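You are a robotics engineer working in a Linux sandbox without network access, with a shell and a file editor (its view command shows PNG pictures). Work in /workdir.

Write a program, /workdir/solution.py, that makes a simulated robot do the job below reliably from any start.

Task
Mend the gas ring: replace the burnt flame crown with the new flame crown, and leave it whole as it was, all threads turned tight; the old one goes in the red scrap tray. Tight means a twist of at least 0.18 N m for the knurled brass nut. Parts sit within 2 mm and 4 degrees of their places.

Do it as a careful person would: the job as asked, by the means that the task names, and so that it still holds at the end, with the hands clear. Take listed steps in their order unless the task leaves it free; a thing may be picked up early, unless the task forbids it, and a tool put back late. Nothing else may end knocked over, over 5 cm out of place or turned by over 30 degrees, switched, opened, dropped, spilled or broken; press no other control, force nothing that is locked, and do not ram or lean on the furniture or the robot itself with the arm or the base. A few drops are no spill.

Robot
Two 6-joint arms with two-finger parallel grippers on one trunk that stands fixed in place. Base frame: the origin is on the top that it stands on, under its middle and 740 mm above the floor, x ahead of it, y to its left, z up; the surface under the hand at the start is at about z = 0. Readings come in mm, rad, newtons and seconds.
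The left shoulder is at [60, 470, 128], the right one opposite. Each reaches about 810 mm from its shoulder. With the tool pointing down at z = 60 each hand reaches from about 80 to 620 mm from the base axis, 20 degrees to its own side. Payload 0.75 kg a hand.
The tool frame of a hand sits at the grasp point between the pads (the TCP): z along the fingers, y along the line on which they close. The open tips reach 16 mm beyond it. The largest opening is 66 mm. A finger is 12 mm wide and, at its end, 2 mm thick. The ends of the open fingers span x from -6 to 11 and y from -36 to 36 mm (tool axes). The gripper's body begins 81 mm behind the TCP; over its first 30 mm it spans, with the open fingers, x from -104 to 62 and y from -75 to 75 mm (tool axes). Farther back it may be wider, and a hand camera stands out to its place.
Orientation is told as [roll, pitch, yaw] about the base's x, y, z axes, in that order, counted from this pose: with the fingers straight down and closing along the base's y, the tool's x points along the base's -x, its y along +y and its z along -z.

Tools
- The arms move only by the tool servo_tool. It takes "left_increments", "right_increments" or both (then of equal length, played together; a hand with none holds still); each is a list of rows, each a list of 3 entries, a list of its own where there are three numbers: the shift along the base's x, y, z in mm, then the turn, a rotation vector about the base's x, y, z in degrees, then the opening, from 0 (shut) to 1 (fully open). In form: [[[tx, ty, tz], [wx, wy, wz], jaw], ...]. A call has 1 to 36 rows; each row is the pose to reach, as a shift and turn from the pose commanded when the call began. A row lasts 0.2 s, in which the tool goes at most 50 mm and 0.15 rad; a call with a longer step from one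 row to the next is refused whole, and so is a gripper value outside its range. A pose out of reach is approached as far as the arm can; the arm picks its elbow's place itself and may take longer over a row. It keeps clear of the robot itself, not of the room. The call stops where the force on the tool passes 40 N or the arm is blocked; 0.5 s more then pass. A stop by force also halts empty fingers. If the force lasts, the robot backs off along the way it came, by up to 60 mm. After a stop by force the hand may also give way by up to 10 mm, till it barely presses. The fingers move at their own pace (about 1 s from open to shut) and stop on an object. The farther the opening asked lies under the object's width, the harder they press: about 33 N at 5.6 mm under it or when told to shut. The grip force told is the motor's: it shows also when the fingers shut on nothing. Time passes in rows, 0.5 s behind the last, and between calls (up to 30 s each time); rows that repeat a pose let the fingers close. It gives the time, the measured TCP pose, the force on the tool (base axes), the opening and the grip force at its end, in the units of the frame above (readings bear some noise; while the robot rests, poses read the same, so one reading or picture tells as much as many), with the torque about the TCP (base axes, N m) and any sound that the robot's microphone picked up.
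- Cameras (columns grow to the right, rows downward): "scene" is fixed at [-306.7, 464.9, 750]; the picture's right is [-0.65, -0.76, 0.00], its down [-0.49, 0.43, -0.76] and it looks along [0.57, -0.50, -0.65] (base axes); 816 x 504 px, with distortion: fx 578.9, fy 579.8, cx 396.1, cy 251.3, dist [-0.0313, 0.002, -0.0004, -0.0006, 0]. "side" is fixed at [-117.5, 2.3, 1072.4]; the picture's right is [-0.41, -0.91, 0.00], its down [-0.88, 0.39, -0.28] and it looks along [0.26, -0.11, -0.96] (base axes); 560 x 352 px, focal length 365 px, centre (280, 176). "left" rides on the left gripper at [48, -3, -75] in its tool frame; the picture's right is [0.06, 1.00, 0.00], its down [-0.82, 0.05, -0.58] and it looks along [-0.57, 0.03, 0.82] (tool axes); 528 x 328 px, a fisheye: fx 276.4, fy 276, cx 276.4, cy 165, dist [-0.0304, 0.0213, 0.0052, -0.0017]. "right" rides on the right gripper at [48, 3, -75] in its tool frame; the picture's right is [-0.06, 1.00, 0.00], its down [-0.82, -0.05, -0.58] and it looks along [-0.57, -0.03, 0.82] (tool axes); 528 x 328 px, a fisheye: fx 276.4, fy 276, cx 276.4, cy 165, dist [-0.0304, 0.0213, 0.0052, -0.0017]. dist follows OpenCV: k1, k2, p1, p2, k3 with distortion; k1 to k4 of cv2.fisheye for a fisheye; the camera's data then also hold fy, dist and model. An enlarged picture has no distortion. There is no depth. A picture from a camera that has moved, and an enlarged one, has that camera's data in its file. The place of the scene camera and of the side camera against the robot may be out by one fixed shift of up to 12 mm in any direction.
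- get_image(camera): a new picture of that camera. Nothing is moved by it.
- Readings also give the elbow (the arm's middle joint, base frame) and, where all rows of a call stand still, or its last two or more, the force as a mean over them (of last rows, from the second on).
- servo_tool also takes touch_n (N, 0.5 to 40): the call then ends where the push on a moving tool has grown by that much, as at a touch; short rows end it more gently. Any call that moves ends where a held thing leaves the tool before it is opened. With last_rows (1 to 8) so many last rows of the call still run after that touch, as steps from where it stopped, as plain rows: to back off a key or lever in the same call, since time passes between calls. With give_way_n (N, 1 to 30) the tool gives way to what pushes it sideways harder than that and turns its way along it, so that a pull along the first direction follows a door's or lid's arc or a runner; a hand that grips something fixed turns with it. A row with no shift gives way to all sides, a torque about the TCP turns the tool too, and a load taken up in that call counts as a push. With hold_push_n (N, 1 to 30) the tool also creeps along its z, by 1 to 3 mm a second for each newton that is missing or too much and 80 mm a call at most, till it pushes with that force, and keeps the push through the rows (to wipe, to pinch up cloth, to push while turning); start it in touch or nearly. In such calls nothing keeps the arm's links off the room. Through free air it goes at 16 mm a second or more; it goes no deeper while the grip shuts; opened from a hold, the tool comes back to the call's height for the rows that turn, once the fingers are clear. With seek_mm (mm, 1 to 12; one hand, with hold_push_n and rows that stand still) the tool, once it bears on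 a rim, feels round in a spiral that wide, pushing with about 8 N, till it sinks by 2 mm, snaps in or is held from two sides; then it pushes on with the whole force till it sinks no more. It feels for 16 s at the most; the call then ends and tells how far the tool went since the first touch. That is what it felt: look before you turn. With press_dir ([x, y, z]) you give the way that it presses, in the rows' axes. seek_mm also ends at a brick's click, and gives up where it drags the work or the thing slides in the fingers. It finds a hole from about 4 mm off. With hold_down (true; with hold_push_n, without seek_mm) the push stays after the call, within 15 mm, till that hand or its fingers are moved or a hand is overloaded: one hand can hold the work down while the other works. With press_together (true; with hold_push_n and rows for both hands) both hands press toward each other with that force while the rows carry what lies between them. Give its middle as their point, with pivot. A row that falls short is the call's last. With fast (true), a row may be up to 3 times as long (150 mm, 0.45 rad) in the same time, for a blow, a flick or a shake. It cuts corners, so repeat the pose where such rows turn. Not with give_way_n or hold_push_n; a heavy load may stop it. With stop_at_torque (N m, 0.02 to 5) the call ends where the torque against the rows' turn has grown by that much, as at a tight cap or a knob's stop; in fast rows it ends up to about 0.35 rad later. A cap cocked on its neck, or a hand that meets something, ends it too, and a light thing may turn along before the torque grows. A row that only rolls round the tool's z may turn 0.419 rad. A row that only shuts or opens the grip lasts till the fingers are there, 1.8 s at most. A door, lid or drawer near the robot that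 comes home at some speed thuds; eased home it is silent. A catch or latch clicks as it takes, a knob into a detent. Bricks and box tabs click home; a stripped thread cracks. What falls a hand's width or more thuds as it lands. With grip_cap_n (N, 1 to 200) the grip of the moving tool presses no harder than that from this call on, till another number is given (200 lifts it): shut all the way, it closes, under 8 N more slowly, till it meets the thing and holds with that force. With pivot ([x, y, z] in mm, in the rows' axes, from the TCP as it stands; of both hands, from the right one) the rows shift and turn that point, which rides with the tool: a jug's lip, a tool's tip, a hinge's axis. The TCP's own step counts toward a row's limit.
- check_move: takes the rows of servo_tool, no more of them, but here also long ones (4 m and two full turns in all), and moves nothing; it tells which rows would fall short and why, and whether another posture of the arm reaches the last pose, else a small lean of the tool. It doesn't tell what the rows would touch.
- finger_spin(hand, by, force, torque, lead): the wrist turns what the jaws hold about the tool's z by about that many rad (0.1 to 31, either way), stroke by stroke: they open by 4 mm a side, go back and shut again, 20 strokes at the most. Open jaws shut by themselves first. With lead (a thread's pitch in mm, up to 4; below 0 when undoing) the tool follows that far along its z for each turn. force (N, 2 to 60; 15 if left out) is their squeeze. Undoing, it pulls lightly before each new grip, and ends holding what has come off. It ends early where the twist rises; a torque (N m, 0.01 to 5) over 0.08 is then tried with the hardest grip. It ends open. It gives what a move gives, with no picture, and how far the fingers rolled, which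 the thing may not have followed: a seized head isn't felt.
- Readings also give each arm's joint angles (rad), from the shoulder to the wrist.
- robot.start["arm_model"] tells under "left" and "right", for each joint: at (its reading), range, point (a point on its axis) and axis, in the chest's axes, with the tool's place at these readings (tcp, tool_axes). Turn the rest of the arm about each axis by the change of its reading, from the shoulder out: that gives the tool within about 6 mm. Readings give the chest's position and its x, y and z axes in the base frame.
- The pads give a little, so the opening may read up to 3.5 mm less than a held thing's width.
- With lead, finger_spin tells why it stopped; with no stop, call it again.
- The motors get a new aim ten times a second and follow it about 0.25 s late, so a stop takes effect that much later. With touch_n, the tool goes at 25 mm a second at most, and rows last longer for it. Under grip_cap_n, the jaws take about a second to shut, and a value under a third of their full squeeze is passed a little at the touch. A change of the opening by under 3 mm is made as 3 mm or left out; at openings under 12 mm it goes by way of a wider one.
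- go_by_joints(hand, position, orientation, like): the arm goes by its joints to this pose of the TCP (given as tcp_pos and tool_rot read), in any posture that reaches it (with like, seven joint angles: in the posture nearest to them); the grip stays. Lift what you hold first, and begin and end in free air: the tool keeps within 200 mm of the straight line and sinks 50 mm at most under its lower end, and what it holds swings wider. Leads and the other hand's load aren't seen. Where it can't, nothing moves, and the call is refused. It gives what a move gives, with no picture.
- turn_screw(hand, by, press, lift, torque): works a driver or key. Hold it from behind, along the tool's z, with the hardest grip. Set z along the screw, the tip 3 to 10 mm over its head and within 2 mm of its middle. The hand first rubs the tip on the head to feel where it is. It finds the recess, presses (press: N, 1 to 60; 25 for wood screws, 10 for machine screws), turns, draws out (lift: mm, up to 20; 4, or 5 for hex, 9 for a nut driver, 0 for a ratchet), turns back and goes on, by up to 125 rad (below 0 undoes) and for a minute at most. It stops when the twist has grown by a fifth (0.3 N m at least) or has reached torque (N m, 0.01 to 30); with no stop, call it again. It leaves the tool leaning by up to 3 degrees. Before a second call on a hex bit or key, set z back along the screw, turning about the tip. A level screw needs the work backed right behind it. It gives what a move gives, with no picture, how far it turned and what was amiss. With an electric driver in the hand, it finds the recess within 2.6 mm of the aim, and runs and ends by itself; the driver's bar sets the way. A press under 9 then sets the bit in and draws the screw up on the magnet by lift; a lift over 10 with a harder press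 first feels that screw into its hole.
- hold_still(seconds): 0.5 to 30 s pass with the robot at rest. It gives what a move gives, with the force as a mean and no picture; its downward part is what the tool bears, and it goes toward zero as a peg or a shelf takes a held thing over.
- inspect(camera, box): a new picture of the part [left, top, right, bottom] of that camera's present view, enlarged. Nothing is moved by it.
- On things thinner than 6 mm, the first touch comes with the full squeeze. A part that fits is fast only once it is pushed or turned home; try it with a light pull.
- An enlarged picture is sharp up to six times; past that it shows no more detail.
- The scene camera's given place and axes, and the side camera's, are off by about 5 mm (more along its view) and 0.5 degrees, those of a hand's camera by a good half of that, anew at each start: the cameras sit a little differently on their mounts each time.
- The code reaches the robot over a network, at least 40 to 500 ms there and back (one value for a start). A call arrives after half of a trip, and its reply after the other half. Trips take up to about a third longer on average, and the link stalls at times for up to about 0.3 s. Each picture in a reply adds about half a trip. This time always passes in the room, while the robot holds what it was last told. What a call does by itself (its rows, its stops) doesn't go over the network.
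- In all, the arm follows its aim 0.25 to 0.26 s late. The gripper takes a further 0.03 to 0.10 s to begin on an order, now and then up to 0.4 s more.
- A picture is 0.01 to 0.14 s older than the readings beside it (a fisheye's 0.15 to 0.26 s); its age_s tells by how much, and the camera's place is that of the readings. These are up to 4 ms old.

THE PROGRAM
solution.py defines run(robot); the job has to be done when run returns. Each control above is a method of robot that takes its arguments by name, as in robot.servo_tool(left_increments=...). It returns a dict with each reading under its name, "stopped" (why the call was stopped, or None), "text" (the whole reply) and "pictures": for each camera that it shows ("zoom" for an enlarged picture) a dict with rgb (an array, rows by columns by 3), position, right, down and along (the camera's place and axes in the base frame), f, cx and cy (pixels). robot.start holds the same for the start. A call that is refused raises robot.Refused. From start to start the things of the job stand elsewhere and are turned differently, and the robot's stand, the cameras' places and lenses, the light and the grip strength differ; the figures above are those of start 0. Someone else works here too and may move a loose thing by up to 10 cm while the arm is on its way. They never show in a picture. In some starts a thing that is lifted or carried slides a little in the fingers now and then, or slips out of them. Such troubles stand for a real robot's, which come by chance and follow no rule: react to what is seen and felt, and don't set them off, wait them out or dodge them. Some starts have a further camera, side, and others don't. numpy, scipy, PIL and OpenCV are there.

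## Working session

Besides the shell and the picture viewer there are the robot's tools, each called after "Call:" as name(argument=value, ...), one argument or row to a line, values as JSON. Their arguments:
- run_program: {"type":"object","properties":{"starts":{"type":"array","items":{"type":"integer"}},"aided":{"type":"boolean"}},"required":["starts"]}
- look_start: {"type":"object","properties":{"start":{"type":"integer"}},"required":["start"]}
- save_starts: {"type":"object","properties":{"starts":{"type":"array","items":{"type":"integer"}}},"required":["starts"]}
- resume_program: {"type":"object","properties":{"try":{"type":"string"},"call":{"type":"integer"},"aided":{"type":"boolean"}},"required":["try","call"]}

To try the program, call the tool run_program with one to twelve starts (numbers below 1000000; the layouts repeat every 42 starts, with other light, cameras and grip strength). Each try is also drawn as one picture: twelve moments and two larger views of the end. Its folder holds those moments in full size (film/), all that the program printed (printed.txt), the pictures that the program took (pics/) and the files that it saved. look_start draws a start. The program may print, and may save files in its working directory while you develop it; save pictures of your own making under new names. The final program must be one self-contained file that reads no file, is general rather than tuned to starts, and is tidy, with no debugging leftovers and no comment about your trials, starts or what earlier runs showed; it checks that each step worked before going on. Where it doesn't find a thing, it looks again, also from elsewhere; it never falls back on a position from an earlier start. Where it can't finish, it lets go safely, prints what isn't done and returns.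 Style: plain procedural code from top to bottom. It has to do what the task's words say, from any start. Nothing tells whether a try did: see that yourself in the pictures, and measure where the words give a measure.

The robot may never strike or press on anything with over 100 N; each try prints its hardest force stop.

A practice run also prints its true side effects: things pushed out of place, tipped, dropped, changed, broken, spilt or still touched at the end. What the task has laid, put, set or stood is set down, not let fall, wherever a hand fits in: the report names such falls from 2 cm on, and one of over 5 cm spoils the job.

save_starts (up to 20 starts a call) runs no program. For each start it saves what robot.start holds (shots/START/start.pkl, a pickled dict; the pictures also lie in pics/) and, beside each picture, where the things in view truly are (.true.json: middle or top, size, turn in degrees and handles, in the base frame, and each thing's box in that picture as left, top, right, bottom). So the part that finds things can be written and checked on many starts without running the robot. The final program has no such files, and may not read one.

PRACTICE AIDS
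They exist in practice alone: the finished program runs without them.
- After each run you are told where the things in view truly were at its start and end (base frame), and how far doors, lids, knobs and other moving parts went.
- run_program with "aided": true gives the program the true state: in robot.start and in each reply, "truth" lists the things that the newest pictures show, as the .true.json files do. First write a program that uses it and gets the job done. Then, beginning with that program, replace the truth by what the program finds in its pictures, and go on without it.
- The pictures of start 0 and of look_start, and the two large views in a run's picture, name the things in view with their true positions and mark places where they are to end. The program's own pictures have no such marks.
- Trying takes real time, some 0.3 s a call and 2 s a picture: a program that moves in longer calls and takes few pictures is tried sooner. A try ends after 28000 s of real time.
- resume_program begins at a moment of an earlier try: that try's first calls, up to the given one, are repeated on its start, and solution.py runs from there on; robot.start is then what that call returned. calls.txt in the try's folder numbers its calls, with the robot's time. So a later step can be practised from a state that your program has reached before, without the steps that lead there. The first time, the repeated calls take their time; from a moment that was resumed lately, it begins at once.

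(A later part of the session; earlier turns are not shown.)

Call:
run_program(
  starts=[2010,2011,2012,2013,2014,2015,2016,2017,2018,2019,2020,2021],
)

```text
start 2010: the program ran to its end; ended at 1192 s after 949 calls; force stops 0; side effects: none; picture: runs/057_start2010/film.png
truly, at the start (base frame, mm): cast iron gas ring middle [296.0, -14.0, 41.0], turned -120.0 degrees; new flame crown middle [368.0, 305.0, 7.0], turned 135.0 degrees; enamel burner cap middle [317.0, 20.0, 65.0], turned -120.0 degrees; pan support middle [317.0, 20.0, 75.0], turned -120.0 degrees; knurled brass nut middle [317.0, 20.0, 76.0], turned -120.0 degrees; burnt flame crown middle [317.0, 20.0, 53.0], turned -120.0 degrees; scrap top [493.0, -389.0, 4.0], turned -73.0 degrees; leaflet middle [595.0, -23.0, 133.0], turned -88.0 degrees; red scrap tray middle [493.0, -389.0, 13.0], turned -73.0 degrees
truly, at the end (base frame, mm): cast iron gas ring middle [295.0, -12.0, 41.0], turned -120.0 degrees; new flame crown middle [315.0, 23.0, 53.0], turned 105.0 degrees; enamel burner cap middle [315.0, 23.0, 64.0], turned -105.0 degrees; pan support middle [315.0, 22.0, 75.0], turned -120.0 degrees; knurled brass nut middle [315.0, 23.0, 75.0], turned 135.0 degrees; burnt flame crown middle [496.0, -387.0, 11.0], turned -166.0 degrees; scrap top [493.0, -389.0, 4.0], turned -73.0 degrees; red scrap tray middle [493.0, -389.0, 13.0], turned -73.0 degrees
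Bringing the support to the base: the support does not lie right.
The gas ring is mended.

start 2011: the program ran to its end; ended at 1231 s after 843 calls; force stops 0; side effects: none; picture: runs/057_start2011/film.png
truly, at the start (base frame, mm): cast iron gas ring middle [274.0, 26.0, 41.0], turned -47.0 degrees; new flame crown middle [161.0, 338.0, 7.0], turned -48.0 degrees; enamel burner cap middle [246.0, 55.0, 65.0], turned -47.0 degrees; pan support middle [246.0, 55.0, 75.0], turned -47.0 degrees; knurled brass nut middle [246.0, 55.0, 76.0], turned -47.0 degrees; burnt flame crown middle [246.0, 55.0, 53.0], turned -47.0 degrees; scrap top [365.0, -296.0, 4.0], turned -109.0 degrees; leaflet middle [568.0, -107.0, 133.0], turned -92.0 degrees; red scrap tray middle [365.0, -296.0, 13.0], turned -109.0 degrees
truly, at the end (base frame, mm): cast iron gas ring middle [273.0, 27.0, 41.0], turned -48.0 degrees; new flame crown middle [246.0, 56.0, 53.0], turned -93.0 degrees; enamel burner cap middle [246.0, 57.0, 64.0], turned -44.0 degrees; pan support middle [245.0, 55.0, 75.0], turned -47.0 degrees; knurled brass nut middle [246.0, 56.0, 75.0], turned 149.0 degrees; burnt flame crown middle [365.0, -294.0, 11.0], turned -78.0 degrees; scrap top [365.0, -296.0, 4.0], turned -109.0 degrees; red scrap tray middle [365.0, -296.0, 13.0], turned -109.0 degrees; short mould end middle [360.0, 582.0, 35.0], turned 0.0 degrees; draining block middle [360.0, 610.0, 10.0], turned -90.0 degrees; short mould end middle [360.0, 638.0, 35.0], turned 0.0 degrees; leaflet middle [568.0, -107.0, 133.0], turned -92.0 degrees
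The gas ring is mended.

start 2012: the program ran to its end; ended at 1420 s after 971 calls; force stops 0; side effects: none; picture: runs/057_start2012/film.png
truly, at the start (base frame, mm): cast iron gas ring middle [230.0, 20.0, 41.0], turned -67.0 degrees; new flame crown middle [293.0, 365.0, 7.0], turned 118.0 degrees; enamel burner cap middle [215.0, 57.0, 65.0], turned -67.0 degrees; pan support middle [215.0, 57.0, 75.0], turned -67.0 degrees; knurled brass nut middle [215.0, 57.0, 76.0], turned -67.0 degrees; burnt flame crown middle [215.0, 57.0, 53.0], turned -67.0 degrees; scrap top [372.0, -356.0, 4.0], turned -56.0 degrees; leaflet middle [619.0, 1.0, 133.0], turned -92.0 degrees; red scrap tray middle [372.0, -356.0, 13.0], turned -56.0 degrees; short mould end middle [360.0, 582.0, 35.0], turned 0.0 degrees; draining block middle [360.0, 610.0, 10.0], turned -90.0 degrees
truly, at the end (base frame, mm): cast iron gas ring middle [228.0, 24.0, 41.0], turned -68.0 degrees; new flame crown middle [213.0, 60.0, 53.0], turned 67.0 degrees; enamel burner cap middle [213.0, 61.0, 64.0], turned -91.0 degrees; pan support middle [214.0, 60.0, 75.0], turned -68.0 degrees; knurled brass nut middle [213.0, 61.0, 75.0], turned 151.0 degrees; burnt flame crown middle [371.0, -355.0, 11.0], turned -116.0 degrees; scrap top [372.0, -356.0, 4.0], turned -56.0 degrees; red scrap tray middle [372.0, -356.0, 13.0], turned -56.0 degrees; short mould end middle [360.0, 582.0, 35.0], turned 0.0 degrees; draining block middle [360.0, 610.0, 10.0], turned -90.0 degrees; short mould end middle [360.0, 638.0, 35.0], turned 0.0 degrees
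Bringing the support to the table: the support slipped out of the fingers.
Bringing the new crown to the base: the new crown slipped out of the fingers.
Bringing the new crown to the base: the new crown is not where it was.
The gas ring is mended.

start 2013: the program ran to its end; ended at 1185 s after 901 calls; force stops 0; side effects: none; picture: runs/057_start2013/film.png
truly, at the start (base frame, mm): cast iron gas ring middle [202.0, -36.0, 41.0], turned -76.0 degrees; new flame crown middle [279.0, 315.0, 7.0], turned -133.0 degrees; enamel burner cap middle [192.0, 4.0, 65.0], turned -76.0 degrees; pan support middle [192.0, 4.0, 75.0], turned -76.0 degrees; knurled brass nut middle [192.0, 4.0, 76.0], turned -76.0 degrees; burnt flame crown middle [192.0, 4.0, 53.0], turned -76.0 degrees; scrap top [307.0, -338.0, 4.0], turned -93.0 degrees; leaflet middle [538.0, -7.0, 133.0], turned -104.0 degrees; red scrap tray middle [307.0, -338.0, 13.0], turned -93.0 degrees
truly, at the end (base frame, mm): cast iron gas ring middle [202.0, -34.0, 41.0], turned -77.0 degrees; new flame crown middle [192.0, 5.0, 53.0], turned -167.0 degrees; enamel burner cap middle [192.0, 5.0, 64.0], turned -73.0 degrees; pan support middle [192.0, 4.0, 75.0], turned -76.0 degrees; knurled brass nut middle [192.0, 5.0, 75.0], turned 97.0 degrees; burnt flame crown middle [310.0, -335.0, 11.0], turned -122.0 degrees; scrap top [307.0, -338.0, 4.0], turned -93.0 degrees; red scrap tray middle [307.0, -338.0, 13.0], turned -93.0 degrees; short mould end middle [360.0, 582.0, 35.0], turned 0.0 degrees; draining block middle [360.0, 610.0, 10.0], turned -90.0 degrees; short mould end middle [360.0, 638.0, 35.0], turned 0.0 degrees
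Bringing the support to the base: the support does not lie right.
The gas ring is mended.

start 2014: the program ran to its end; ended at 994 s after 835 calls; force stops 0; side effects: none; picture: runs/057_start2014/film.png
truly, at the start (base frame, mm): cast iron gas ring middle [229.0, 13.0, 41.0], turned -63.0 degrees; new flame crown middle [310.0, 237.0, 7.0], turned 174.0 degrees; enamel burner cap middle [211.0, 48.0, 65.0], turned -63.0 degrees; pan support middle [211.0, 48.0, 75.0], turned -63.0 degrees; knurled brass nut middle [211.0, 48.0, 76.0], turned -63.0 degrees; burnt flame crown middle [211.0, 48.0, 53.0], turned -63.0 degrees; scrap top [355.0, -490.0, 4.0], turned -64.0 degrees; leaflet middle [526.0, -65.0, 133.0], turned -88.0 degrees; red scrap tray middle [355.0, -490.0, 13.0], turned -64.0 degrees; short mould end middle [360.0, 532.0, 35.0], turned 0.0 degrees
truly, at the end (base frame, mm): cast iron gas ring middle [229.0, 14.0, 41.0], turned -63.0 degrees; new flame crown middle [211.0, 49.0, 53.0], turned 162.0 degrees; enamel burner cap middle [211.0, 49.0, 64.0], turned -59.0 degrees; pan support middle [211.0, 49.0, 75.0], turned -63.0 degrees; knurled brass nut middle [211.0, 50.0, 75.0], turned -168.0 degrees; burnt flame crown middle [352.0, -489.0, 11.0], turned -139.0 degrees; scrap top [355.0, -490.0, 4.0], turned -64.0 degrees; red scrap tray middle [355.0, -490.0, 13.0], turned -64.0 degrees; short mould end middle [360.0, 532.0, 35.0], turned 0.0 degrees; short mould end middle [360.0, 588.0, 35.0], turned 0.0 degrees; draining block middle [360.0, 560.0, 10.0], turned -90.0 degrees; leaflet middle [526.0, -65.0, 133.0], turned -88.0 degrees
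The gas ring is mended.

start 2015: the program ran to its end; ended at 1742 s after 1134 calls; force stops 0; side effects: none; picture: runs/057_start2015/film.png
truly, at the start (base frame, mm): cast iron gas ring middle [337.0, -46.0, 41.0], turned -138.0 degrees; new flame crown middle [209.0, 242.0, 7.0], turned -172.0 degrees; enamel burner cap middle [366.0, -18.0, 65.0], turned -138.0 degrees; pan support middle [366.0, -18.0, 75.0], turned -138.0 degrees; knurled brass nut middle [366.0, -18.0, 76.0], turned -138.0 degrees; burnt flame crown middle [366.0, -19.0, 53.0], turned -138.0 degrees; scrap top [388.0, -341.0, 4.0], turned -92.0 degrees; red scrap tray middle [388.0, -341.0, 13.0], turned -92.0 degrees; leaflet middle [615.0, 8.0, 133.0], turned -87.0 degrees
truly, at the end (base frame, mm): cast iron gas ring middle [335.0, -45.0, 41.0], turned -136.0 degrees; new flame crown middle [364.0, -16.0, 53.0], turned -180.0 degrees; enamel burner cap middle [364.0, -17.0, 64.0], turned -138.0 degrees; pan support middle [364.0, -16.0, 75.0], turned -136.0 degrees; knurled brass nut middle [364.0, -17.0, 75.0], turned 30.0 degrees; burnt flame crown middle [387.0, -340.0, 11.0], turned -166.0 degrees; scrap top [388.0, -341.0, 4.0], turned -92.0 degrees; red scrap tray middle [388.0, -341.0, 13.0], turned -92.0 degrees; short mould end middle [360.0, 638.0, 35.0], turned 0.0 degrees
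Bringing the nut to the table: the nut slipped out of the fingers.
Bringing the nut to the table: stopped in row 11 (right hand): the held thing left the tool; the commanded pose is now the measured one.
Bringing the nut to the table: stopped in row 7 (right hand): the held thing left the tool; the commanded pose is now the measured one.
Bringing the nut to the table: stopped in row 7 (right hand): the held thing left the tool; the commanded pose is now the measured one.
The gas ring is mended.

start 2016: the program ran to its end; ended at 1110 s after 884 calls; force stops 0; side effects: none; picture: runs/057_start2016/film.png
truly, at the start (base frame, mm): cast iron gas ring middle [268.0, -57.0, 41.0], turned -117.0 degrees; new flame crown middle [196.0, 329.0, 7.0], turned 173.0 degrees; enamel burner cap middle [287.0, -21.0, 65.0], turned -117.0 degrees; pan support middle [287.0, -21.0, 75.0], turned -117.0 degrees; knurled brass nut middle [287.0, -21.0, 76.0], turned -117.0 degrees; burnt flame crown middle [287.0, -21.0, 53.0], turned -117.0 degrees; scrap top [304.0, -487.0, 4.0], turned -72.0 degrees; leaflet middle [534.0, -191.0, 133.0], turned -88.0 degrees; red scrap tray middle [304.0, -487.0, 13.0], turned -72.0 degrees; short mould end middle [360.0, 482.0, 35.0], turned 0.0 degrees
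truly, at the end (base frame, mm): cast iron gas ring middle [268.0, -58.0, 41.0], turned -117.0 degrees; new flame crown middle [286.0, -23.0, 53.0], turned -117.0 degrees; enamel burner cap middle [287.0, -22.0, 64.0], turned -112.0 degrees; pan support middle [287.0, -21.0, 75.0], turned -117.0 degrees; knurled brass nut middle [286.0, -22.0, 75.0], turned 123.0 degrees; burnt flame crown middle [304.0, -485.0, 11.0], turned -176.0 degrees; scrap top [304.0, -487.0, 4.0], turned -72.0 degrees; short mould end middle [360.0, 482.0, 35.0], turned 0.0 degrees; red scrap tray middle [304.0, -487.0, 13.0], turned -72.0 degrees; short mould end middle [360.0, 538.0, 35.0], turned 0.0 degrees; draining block middle [360.0, 510.0, 10.0], turned -90.0 degrees; leaflet middle [534.0, -191.0, 133.0], turned -88.0 degrees
Bringing the nut to the base: the nut is not where it was.
The gas ring is mended.

start 2017: the program ran to its end; ended at 1103 s after 820 calls; force stops 0; side effects: none; picture: runs/057_start2017/film.png
truly, at the start (base frame, mm): cast iron gas ring middle [280.0, -131.0, 41.0], turned -98.0 degrees; new flame crown middle [109.0, 45.0, 7.0], turned 32.0 degrees; enamel burner cap middle [286.0, -91.0, 65.0], turned -98.0 degrees; pan support middle [286.0, -91.0, 75.0], turned -98.0 degrees; knurled brass nut middle [286.0, -91.0, 76.0], turned -98.0 degrees; burnt flame crown middle [286.0, -91.0, 53.0], turned -98.0 degrees; scrap top [260.0, -417.0, 4.0], turned -100.0 degrees; short mould end middle [310.0, 582.0, 35.0], turned 0.0 degrees; short mould end middle [310.0, 638.0, 35.0], turned 0.0 degrees; draining block middle [310.0, 610.0, 10.0], turned -90.0 degrees; red scrap tray middle [260.0, -417.0, 13.0], turned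 -100.0 degrees
truly, at the end (base frame, mm): cast iron gas ring middle [280.0, -132.0, 41.0], turned -98.0 degrees; new flame crown middle [285.0, -91.0, 53.0], turned -7.0 degrees; enamel burner cap middle [286.0, -91.0, 64.0], turned -47.0 degrees; pan support middle [285.0, -92.0, 75.0], turned -98.0 degrees; knurled brass nut middle [285.0, -92.0, 75.0], turned -177.0 degrees; burnt flame crown middle [256.0, -413.0, 11.0], turned -128.0 degrees; scrap top [260.0, -417.0, 4.0], turned -100.0 degrees; red scrap tray middle [260.0, -417.0, 13.0], turned -100.0 degrees; short mould end middle [310.0, 582.0, 35.0], turned 0.0 degrees; draining block middle [310.0, 610.0, 10.0], turned -90.0 degrees; short mould end middle [310.0, 638.0, 35.0], turned 0.0 degrees
The gas ring is mended.

start 2018: the program ran to its end; ended at 1143 s after 844 calls; force stops 0; side effects: none; picture: runs/057_start2018/film.png
truly, at the start (base frame, mm): cast iron gas ring middle [261.0, -66.0, 41.0], turned -98.0 degrees; new flame crown middle [176.0, 185.0, 7.0], turned -41.0 degrees; enamel burner cap middle [267.0, -26.0, 65.0], turned -98.0 degrees; pan support middle [267.0, -26.0, 75.0], turned -98.0 degrees; knurled brass nut middle [267.0, -26.0, 76.0], turned -98.0 degrees; burnt flame crown middle [267.0, -26.0, 53.0], turned -98.0 degrees; scrap top [491.0, -404.0, 4.0], turned -62.0 degrees; leaflet middle [559.0, 15.0, 133.0], turned -82.0 degrees; red scrap tray middle [491.0, -404.0, 13.0], turned -62.0 degrees
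truly, at the end (base frame, mm): cast iron gas ring middle [259.0, -72.0, 41.0], turned -97.0 degrees; new flame crown middle [264.0, -32.0, 53.0], turned -37.0 degrees; enamel burner cap middle [263.0, -32.0, 64.0], turned -67.0 degrees; pan support middle [264.0, -32.0, 75.0], turned -97.0 degrees; knurled brass nut middle [264.0, -32.0, 75.0], turned 161.0 degrees; burnt flame crown middle [491.0, -404.0, 11.0], turned -152.0 degrees; scrap top [491.0, -404.0, 4.0], turned -62.0 degrees; short mould end middle [360.0, 582.0, 35.0], turned 0.0 degrees; red scrap tray middle [491.0, -404.0, 13.0], turned -62.0 degrees; draining block middle [360.0, 610.0, 10.0], turned -90.0 degrees; short mould end middle [360.0, 638.0, 35.0], turned 0.0 degrees
The gas ring is mended.

start 2019: the program ran to its end; ended at 1079 s after 830 calls; force stops 0; side effects: none; picture: runs/057_start2019/film.png
truly, at the start (base frame, mm): cast iron gas ring middle [284.0, 66.0, 41.0], turned -62.0 degrees; new flame crown middle [213.0, 369.0, 7.0], turned -106.0 degrees; enamel burner cap middle [265.0, 102.0, 65.0], turned -62.0 degrees; pan support middle [265.0, 102.0, 75.0], turned -62.0 degrees; knurled brass nut middle [265.0, 102.0, 76.0], turned -62.0 degrees; burnt flame crown middle [265.0, 102.0, 53.0], turned -62.0 degrees; scrap top [461.0, -372.0, 4.0], turned -63.0 degrees; leaflet middle [574.0, 25.0, 133.0], turned -87.0 degrees; short mould end middle [360.0, 582.0, 35.0], turned 0.0 degrees; draining block middle [360.0, 610.0, 10.0], turned -90.0 degrees; short mould end middle [360.0, 638.0, 35.0], turned 0.0 degrees
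truly, at the end (base frame, mm): cast iron gas ring middle [282.0, 68.0, 41.0], turned -63.0 degrees; new flame crown middle [264.0, 103.0, 53.0], turned -123.0 degrees; enamel burner cap middle [263.0, 104.0, 64.0], turned -78.0 degrees; pan support middle [264.0, 103.0, 75.0], turned -63.0 degrees; knurled brass nut middle [264.0, 103.0, 75.0], turned -178.0 degrees; burnt flame crown middle [463.0, -370.0, 11.0], turned -123.0 degrees; scrap top [460.0, -371.0, 4.0], turned -63.0 degrees; red scrap tray middle [460.0, -371.0, 13.0], turned -63.0 degrees; short mould end middle [360.0, 582.0, 35.0], turned 0.0 degrees; draining block middle [360.0, 610.0, 10.0], turned -90.0 degrees; short mould end middle [360.0, 638.0, 35.0], turned 0.0 degrees
The gas ring is mended.

start 2020: the program ran to its end; ended at 1005 s after 809 calls; force stops 0; side effects: none; picture: runs/057_start2020/film.png
truly, at the start (base frame, mm): cast iron gas ring middle [244.0, 36.0, 41.0], turned -145.0 degrees; new flame crown middle [311.0, 325.0, 7.0], turned 26.0 degrees; enamel burner cap middle [277.0, 59.0, 65.0], turned -145.0 degrees; pan support middle [277.0, 59.0, 75.0], turned -145.0 degrees; knurled brass nut middle [277.0, 59.0, 76.0], turned -145.0 degrees; burnt flame crown middle [277.0, 59.0, 53.0], turned -145.0 degrees; scrap top [331.0, -389.0, 4.0], turned -126.0 degrees; leaflet middle [598.0, -120.0, 133.0], turned -83.0 degrees; red scrap tray middle [331.0, -389.0, 13.0], turned -126.0 degrees
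truly, at the end (base frame, mm): cast iron gas ring middle [239.0, 46.0, 41.0], turned -145.0 degrees; new flame crown middle [272.0, 70.0, 53.0], turned -10.0 degrees; enamel burner cap middle [271.0, 70.0, 64.0], turned -147.0 degrees; pan support middle [271.0, 70.0, 75.0], turned -145.0 degrees; knurled brass nut middle [272.0, 70.0, 75.0], turned 100.0 degrees; burnt flame crown middle [333.0, -388.0, 11.0], turned 159.0 degrees; scrap top [332.0, -389.0, 4.0], turned -126.0 degrees; red scrap tray middle [332.0, -389.0, 13.0], turned -126.0 degrees; short mould end middle [360.0, 582.0, 35.0], turned 0.0 degrees; draining block middle [360.0, 610.0, 10.0], turned -90.0 degrees; short mould end middle [360.0, 638.0, 35.0], turned 0.0 degrees; leaflet middle [598.0, -120.0, 133.0], turned -83.0 degrees
The gas ring is mended.

start 2021: the program ran to its end; ended at 1115 s after 871 calls; force stops 0; side effects: none; picture: runs/057_start2021/film.png
truly, at the start (base frame, mm): cast iron gas ring middle [253.0, -60.0, 41.0], turned -103.0 degrees; new flame crown middle [307.0, 263.0, 7.0], turned 130.0 degrees; enamel burner cap middle [262.0, -21.0, 65.0], turned -103.0 degrees; pan support middle [262.0, -21.0, 75.0], turned -103.0 degrees; knurled brass nut middle [262.0, -21.0, 76.0], turned -103.0 degrees; burnt flame crown middle [262.0, -21.0, 53.0], turned -103.0 degrees; scrap top [434.0, -307.0, 4.0], turned -57.0 degrees; leaflet middle [575.0, 110.0, 133.0], turned -92.0 degrees; red scrap tray middle [434.0, -307.0, 13.0], turned -57.0 degrees
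truly, at the end (base frame, mm): cast iron gas ring middle [252.0, -61.0, 41.0], turned -103.0 degrees; new flame crown middle [261.0, -21.0, 53.0], turned 91.0 degrees; enamel burner cap middle [261.0, -21.0, 64.0], turned -120.0 degrees; pan support middle [261.0, -22.0, 75.0], turned -103.0 degrees; knurled brass nut middle [261.0, -22.0, 75.0], turned 76.0 degrees; burnt flame crown middle [434.0, -307.0, 11.0], turned -147.0 degrees; scrap top [434.0, -307.0, 4.0], turned -57.0 degrees; red scrap tray middle [434.0, -307.0, 13.0], turned -57.0 degrees; short mould end middle [360.0, 582.0, 35.0], turned 0.0 degrees; draining block middle [360.0, 610.0, 10.0], turned -90.0 degrees; short mould end middle [360.0, 638.0, 35.0], turned 0.0 degrees; leaflet middle [575.0, 110.0, 133.0], turned -92.0 degrees
Bringing the old crown to the tray: the old crown slipped out of the fingers.
Bringing the nut to the base: the nut is not where it was.
The gas ring is mended.
```

```bash
cd /workdir; export OPENBLAS_NUM_THREADS=1; cat dev/final_off.py; python3 dev/final_off.py runs/057_start2010:315,23,-120 runs/057_start2011:246,56,-48 runs/057_start2012:213,61,-68 runs/057_start2013:192,5,-77 runs/057_start2014:211,50,-63 runs/057_start2015:364,-17,-136 runs/057_start2016:286,-22,-117 runs/057_start2017:285,-92,-98 runs/057_start2018:264,-32,-97 runs/057_start2019:264,103,-63 runs/057_start2020:272,70,-145 runs/057_start2021:261,-22,-103
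```

```text
# measure the support's offset from the last hand pictures of a plain run: final_off.py RUN:x,y,yaw ...
import sys,glob,json; sys.path.insert(0,'/workdir/dev')
from lg import *
for a in sys.argv[1:]:
    run,t=a.split(':'); x,y,yaw=map(float,t.split(','))
    vs=[]
    for f in sorted(glob.glob('runs/%s/pics/*.png'%run),key=lambda f:int(f.split('/')[-1].split('_')[0]))[-2:]:
        p=json.load(open(f[:-3]+'json')); p['rgb']=cv2.imread(f)[...,::-1]; vs.append(as_view(p))
    P={k:pose(SEAT[k]*UP) for k in ('new crown','cap','nut','support')}
    S=lambda *k: joined(SHAPE['base'],*[placed(SHAPE[n],P[n]) for n in k]); g=pose((x,y,0),(0,0,yaw)); sl=[10,10,10,3,3,5]; A=S('cap','nut','support')
    b=best_fit(fit(vs,A,s,[],sl,(24,16,10,6,4)) for s in [g]+likeliest(sweep(vs[0],A,g,30,[-10,-5,0,5,10]),4))[0]
    for _ in range(3):
        b,q,_n=fit(vs,S('nut'),b,[(SHAPE[k],b@P[k]) for k in P if k!='nut'],sl,(10,6,4))
        f,q2,_n=fit(vs,SHAPE['support'],b@P['support'],[(S('cap','nut','new crown'),b)],[1,1,.01,.01,.01,2],(12,6,4)); P['support']=inv(b)@f
    print(run,'support off %.2f mm, %.1f deg (fits %.2f %.2f)'%(np.hypot(*P['support'][:2,3]),yaw_of(P['support']),q,q2))Traceback (most recent call last):
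  File "/workdir/dev/final_off.py", line 11, in <module>
    b=best_fit(fit(vs,A,s,[],sl,(24,16,10,6,4)) for s in [g]+likeliest(sweep(vs[0],A,g,30,[-10,-5,0,5,10]),4))[0]
                                                                             ~~^^^
IndexError: list index out of range
```

View /workdir/runs/057_start2015/film.png

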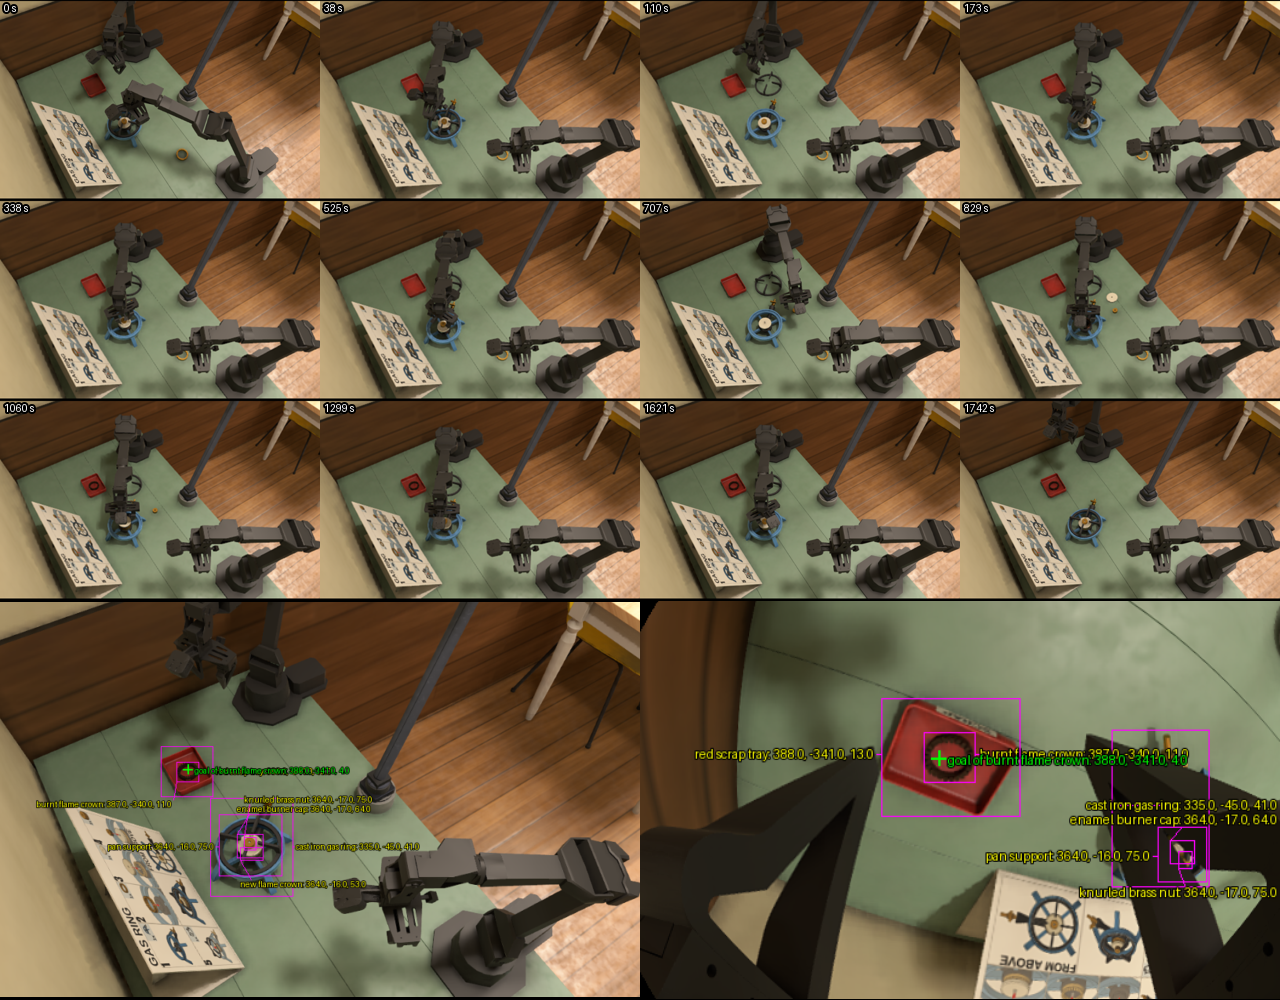

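```bash
cd /workdir; export OPENBLAS_NUM_THREADS=1; python3 dev/final_off.py 057_start2010:315,23,-120 057_start2011:246,56,-48 057_start2012:213,61,-68 057_start2013:192,5,-77 057_start2014:211,50,-63 057_start2015:364,-17,-136 057_start2016:286,-22,-117 057_start2017:285,-92,-98 057_start2018:264,-32,-97 057_start2019:264,103,-63 057_start2020:272,70,-145 057_start2021:261,-22,-103; ls runs/057_start2011 | head; tail -130 runs/057_start2011/calls.txt | head -8 | cut -c1-300; cmp solution.py dev/prog.py && echo same; grep -n "open(\|pickle\|truth\|import " solution.py
```

```text
057_start2010 support off 1.04 mm, -0.1 deg (fits 0.81 0.82)
057_start2011 support off 1.33 mm, 0.4 deg (fits 0.78 0.87)
057_start2012 support off 1.46 mm, 0.1 deg (fits 0.81 0.83)
057_start2013 support off 1.10 mm, 0.2 deg (fits 0.78 0.75)
057_start2014 support off 0.31 mm, 0.0 deg (fits 0.88 0.81)
057_start2015 support off 1.18 mm, -0.5 deg (fits 0.82 0.84)
057_start2016 support off 1.01 mm, -0.4 deg (fits 0.75 0.73)
057_start2017 support off 0.21 mm, -0.3 deg (fits 0.83 0.92)
057_start2018 support off 0.28 mm, -0.0 deg (fits 0.85 0.91)
057_start2019 support off 0.63 mm, 0.0 deg (fits 0.77 0.82)
057_start2020 support off 0.34 mm, -0.1 deg (fits 0.86 0.85)
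057_start2021 support off 0.11 mm, -0.1 deg (fits 0.85 0.84)
calls.txt
film
film.png
pics
printed.txt
solution.py
714 1057.9 s servo_tool
715 1059.4 s servo_tool
716 1060.8 s servo_tool
717 1061.1 s get_image
718 1061.6 s inspect
719 1063.6 s servo_tool
720 1065.0 s servo_tool
721 1066.7 s servo_tool
same
10:import cv2
11:import numpy as np
12:from scipy.spatial import KDTree
13:from scipy.spatial.transform import Rotation
```

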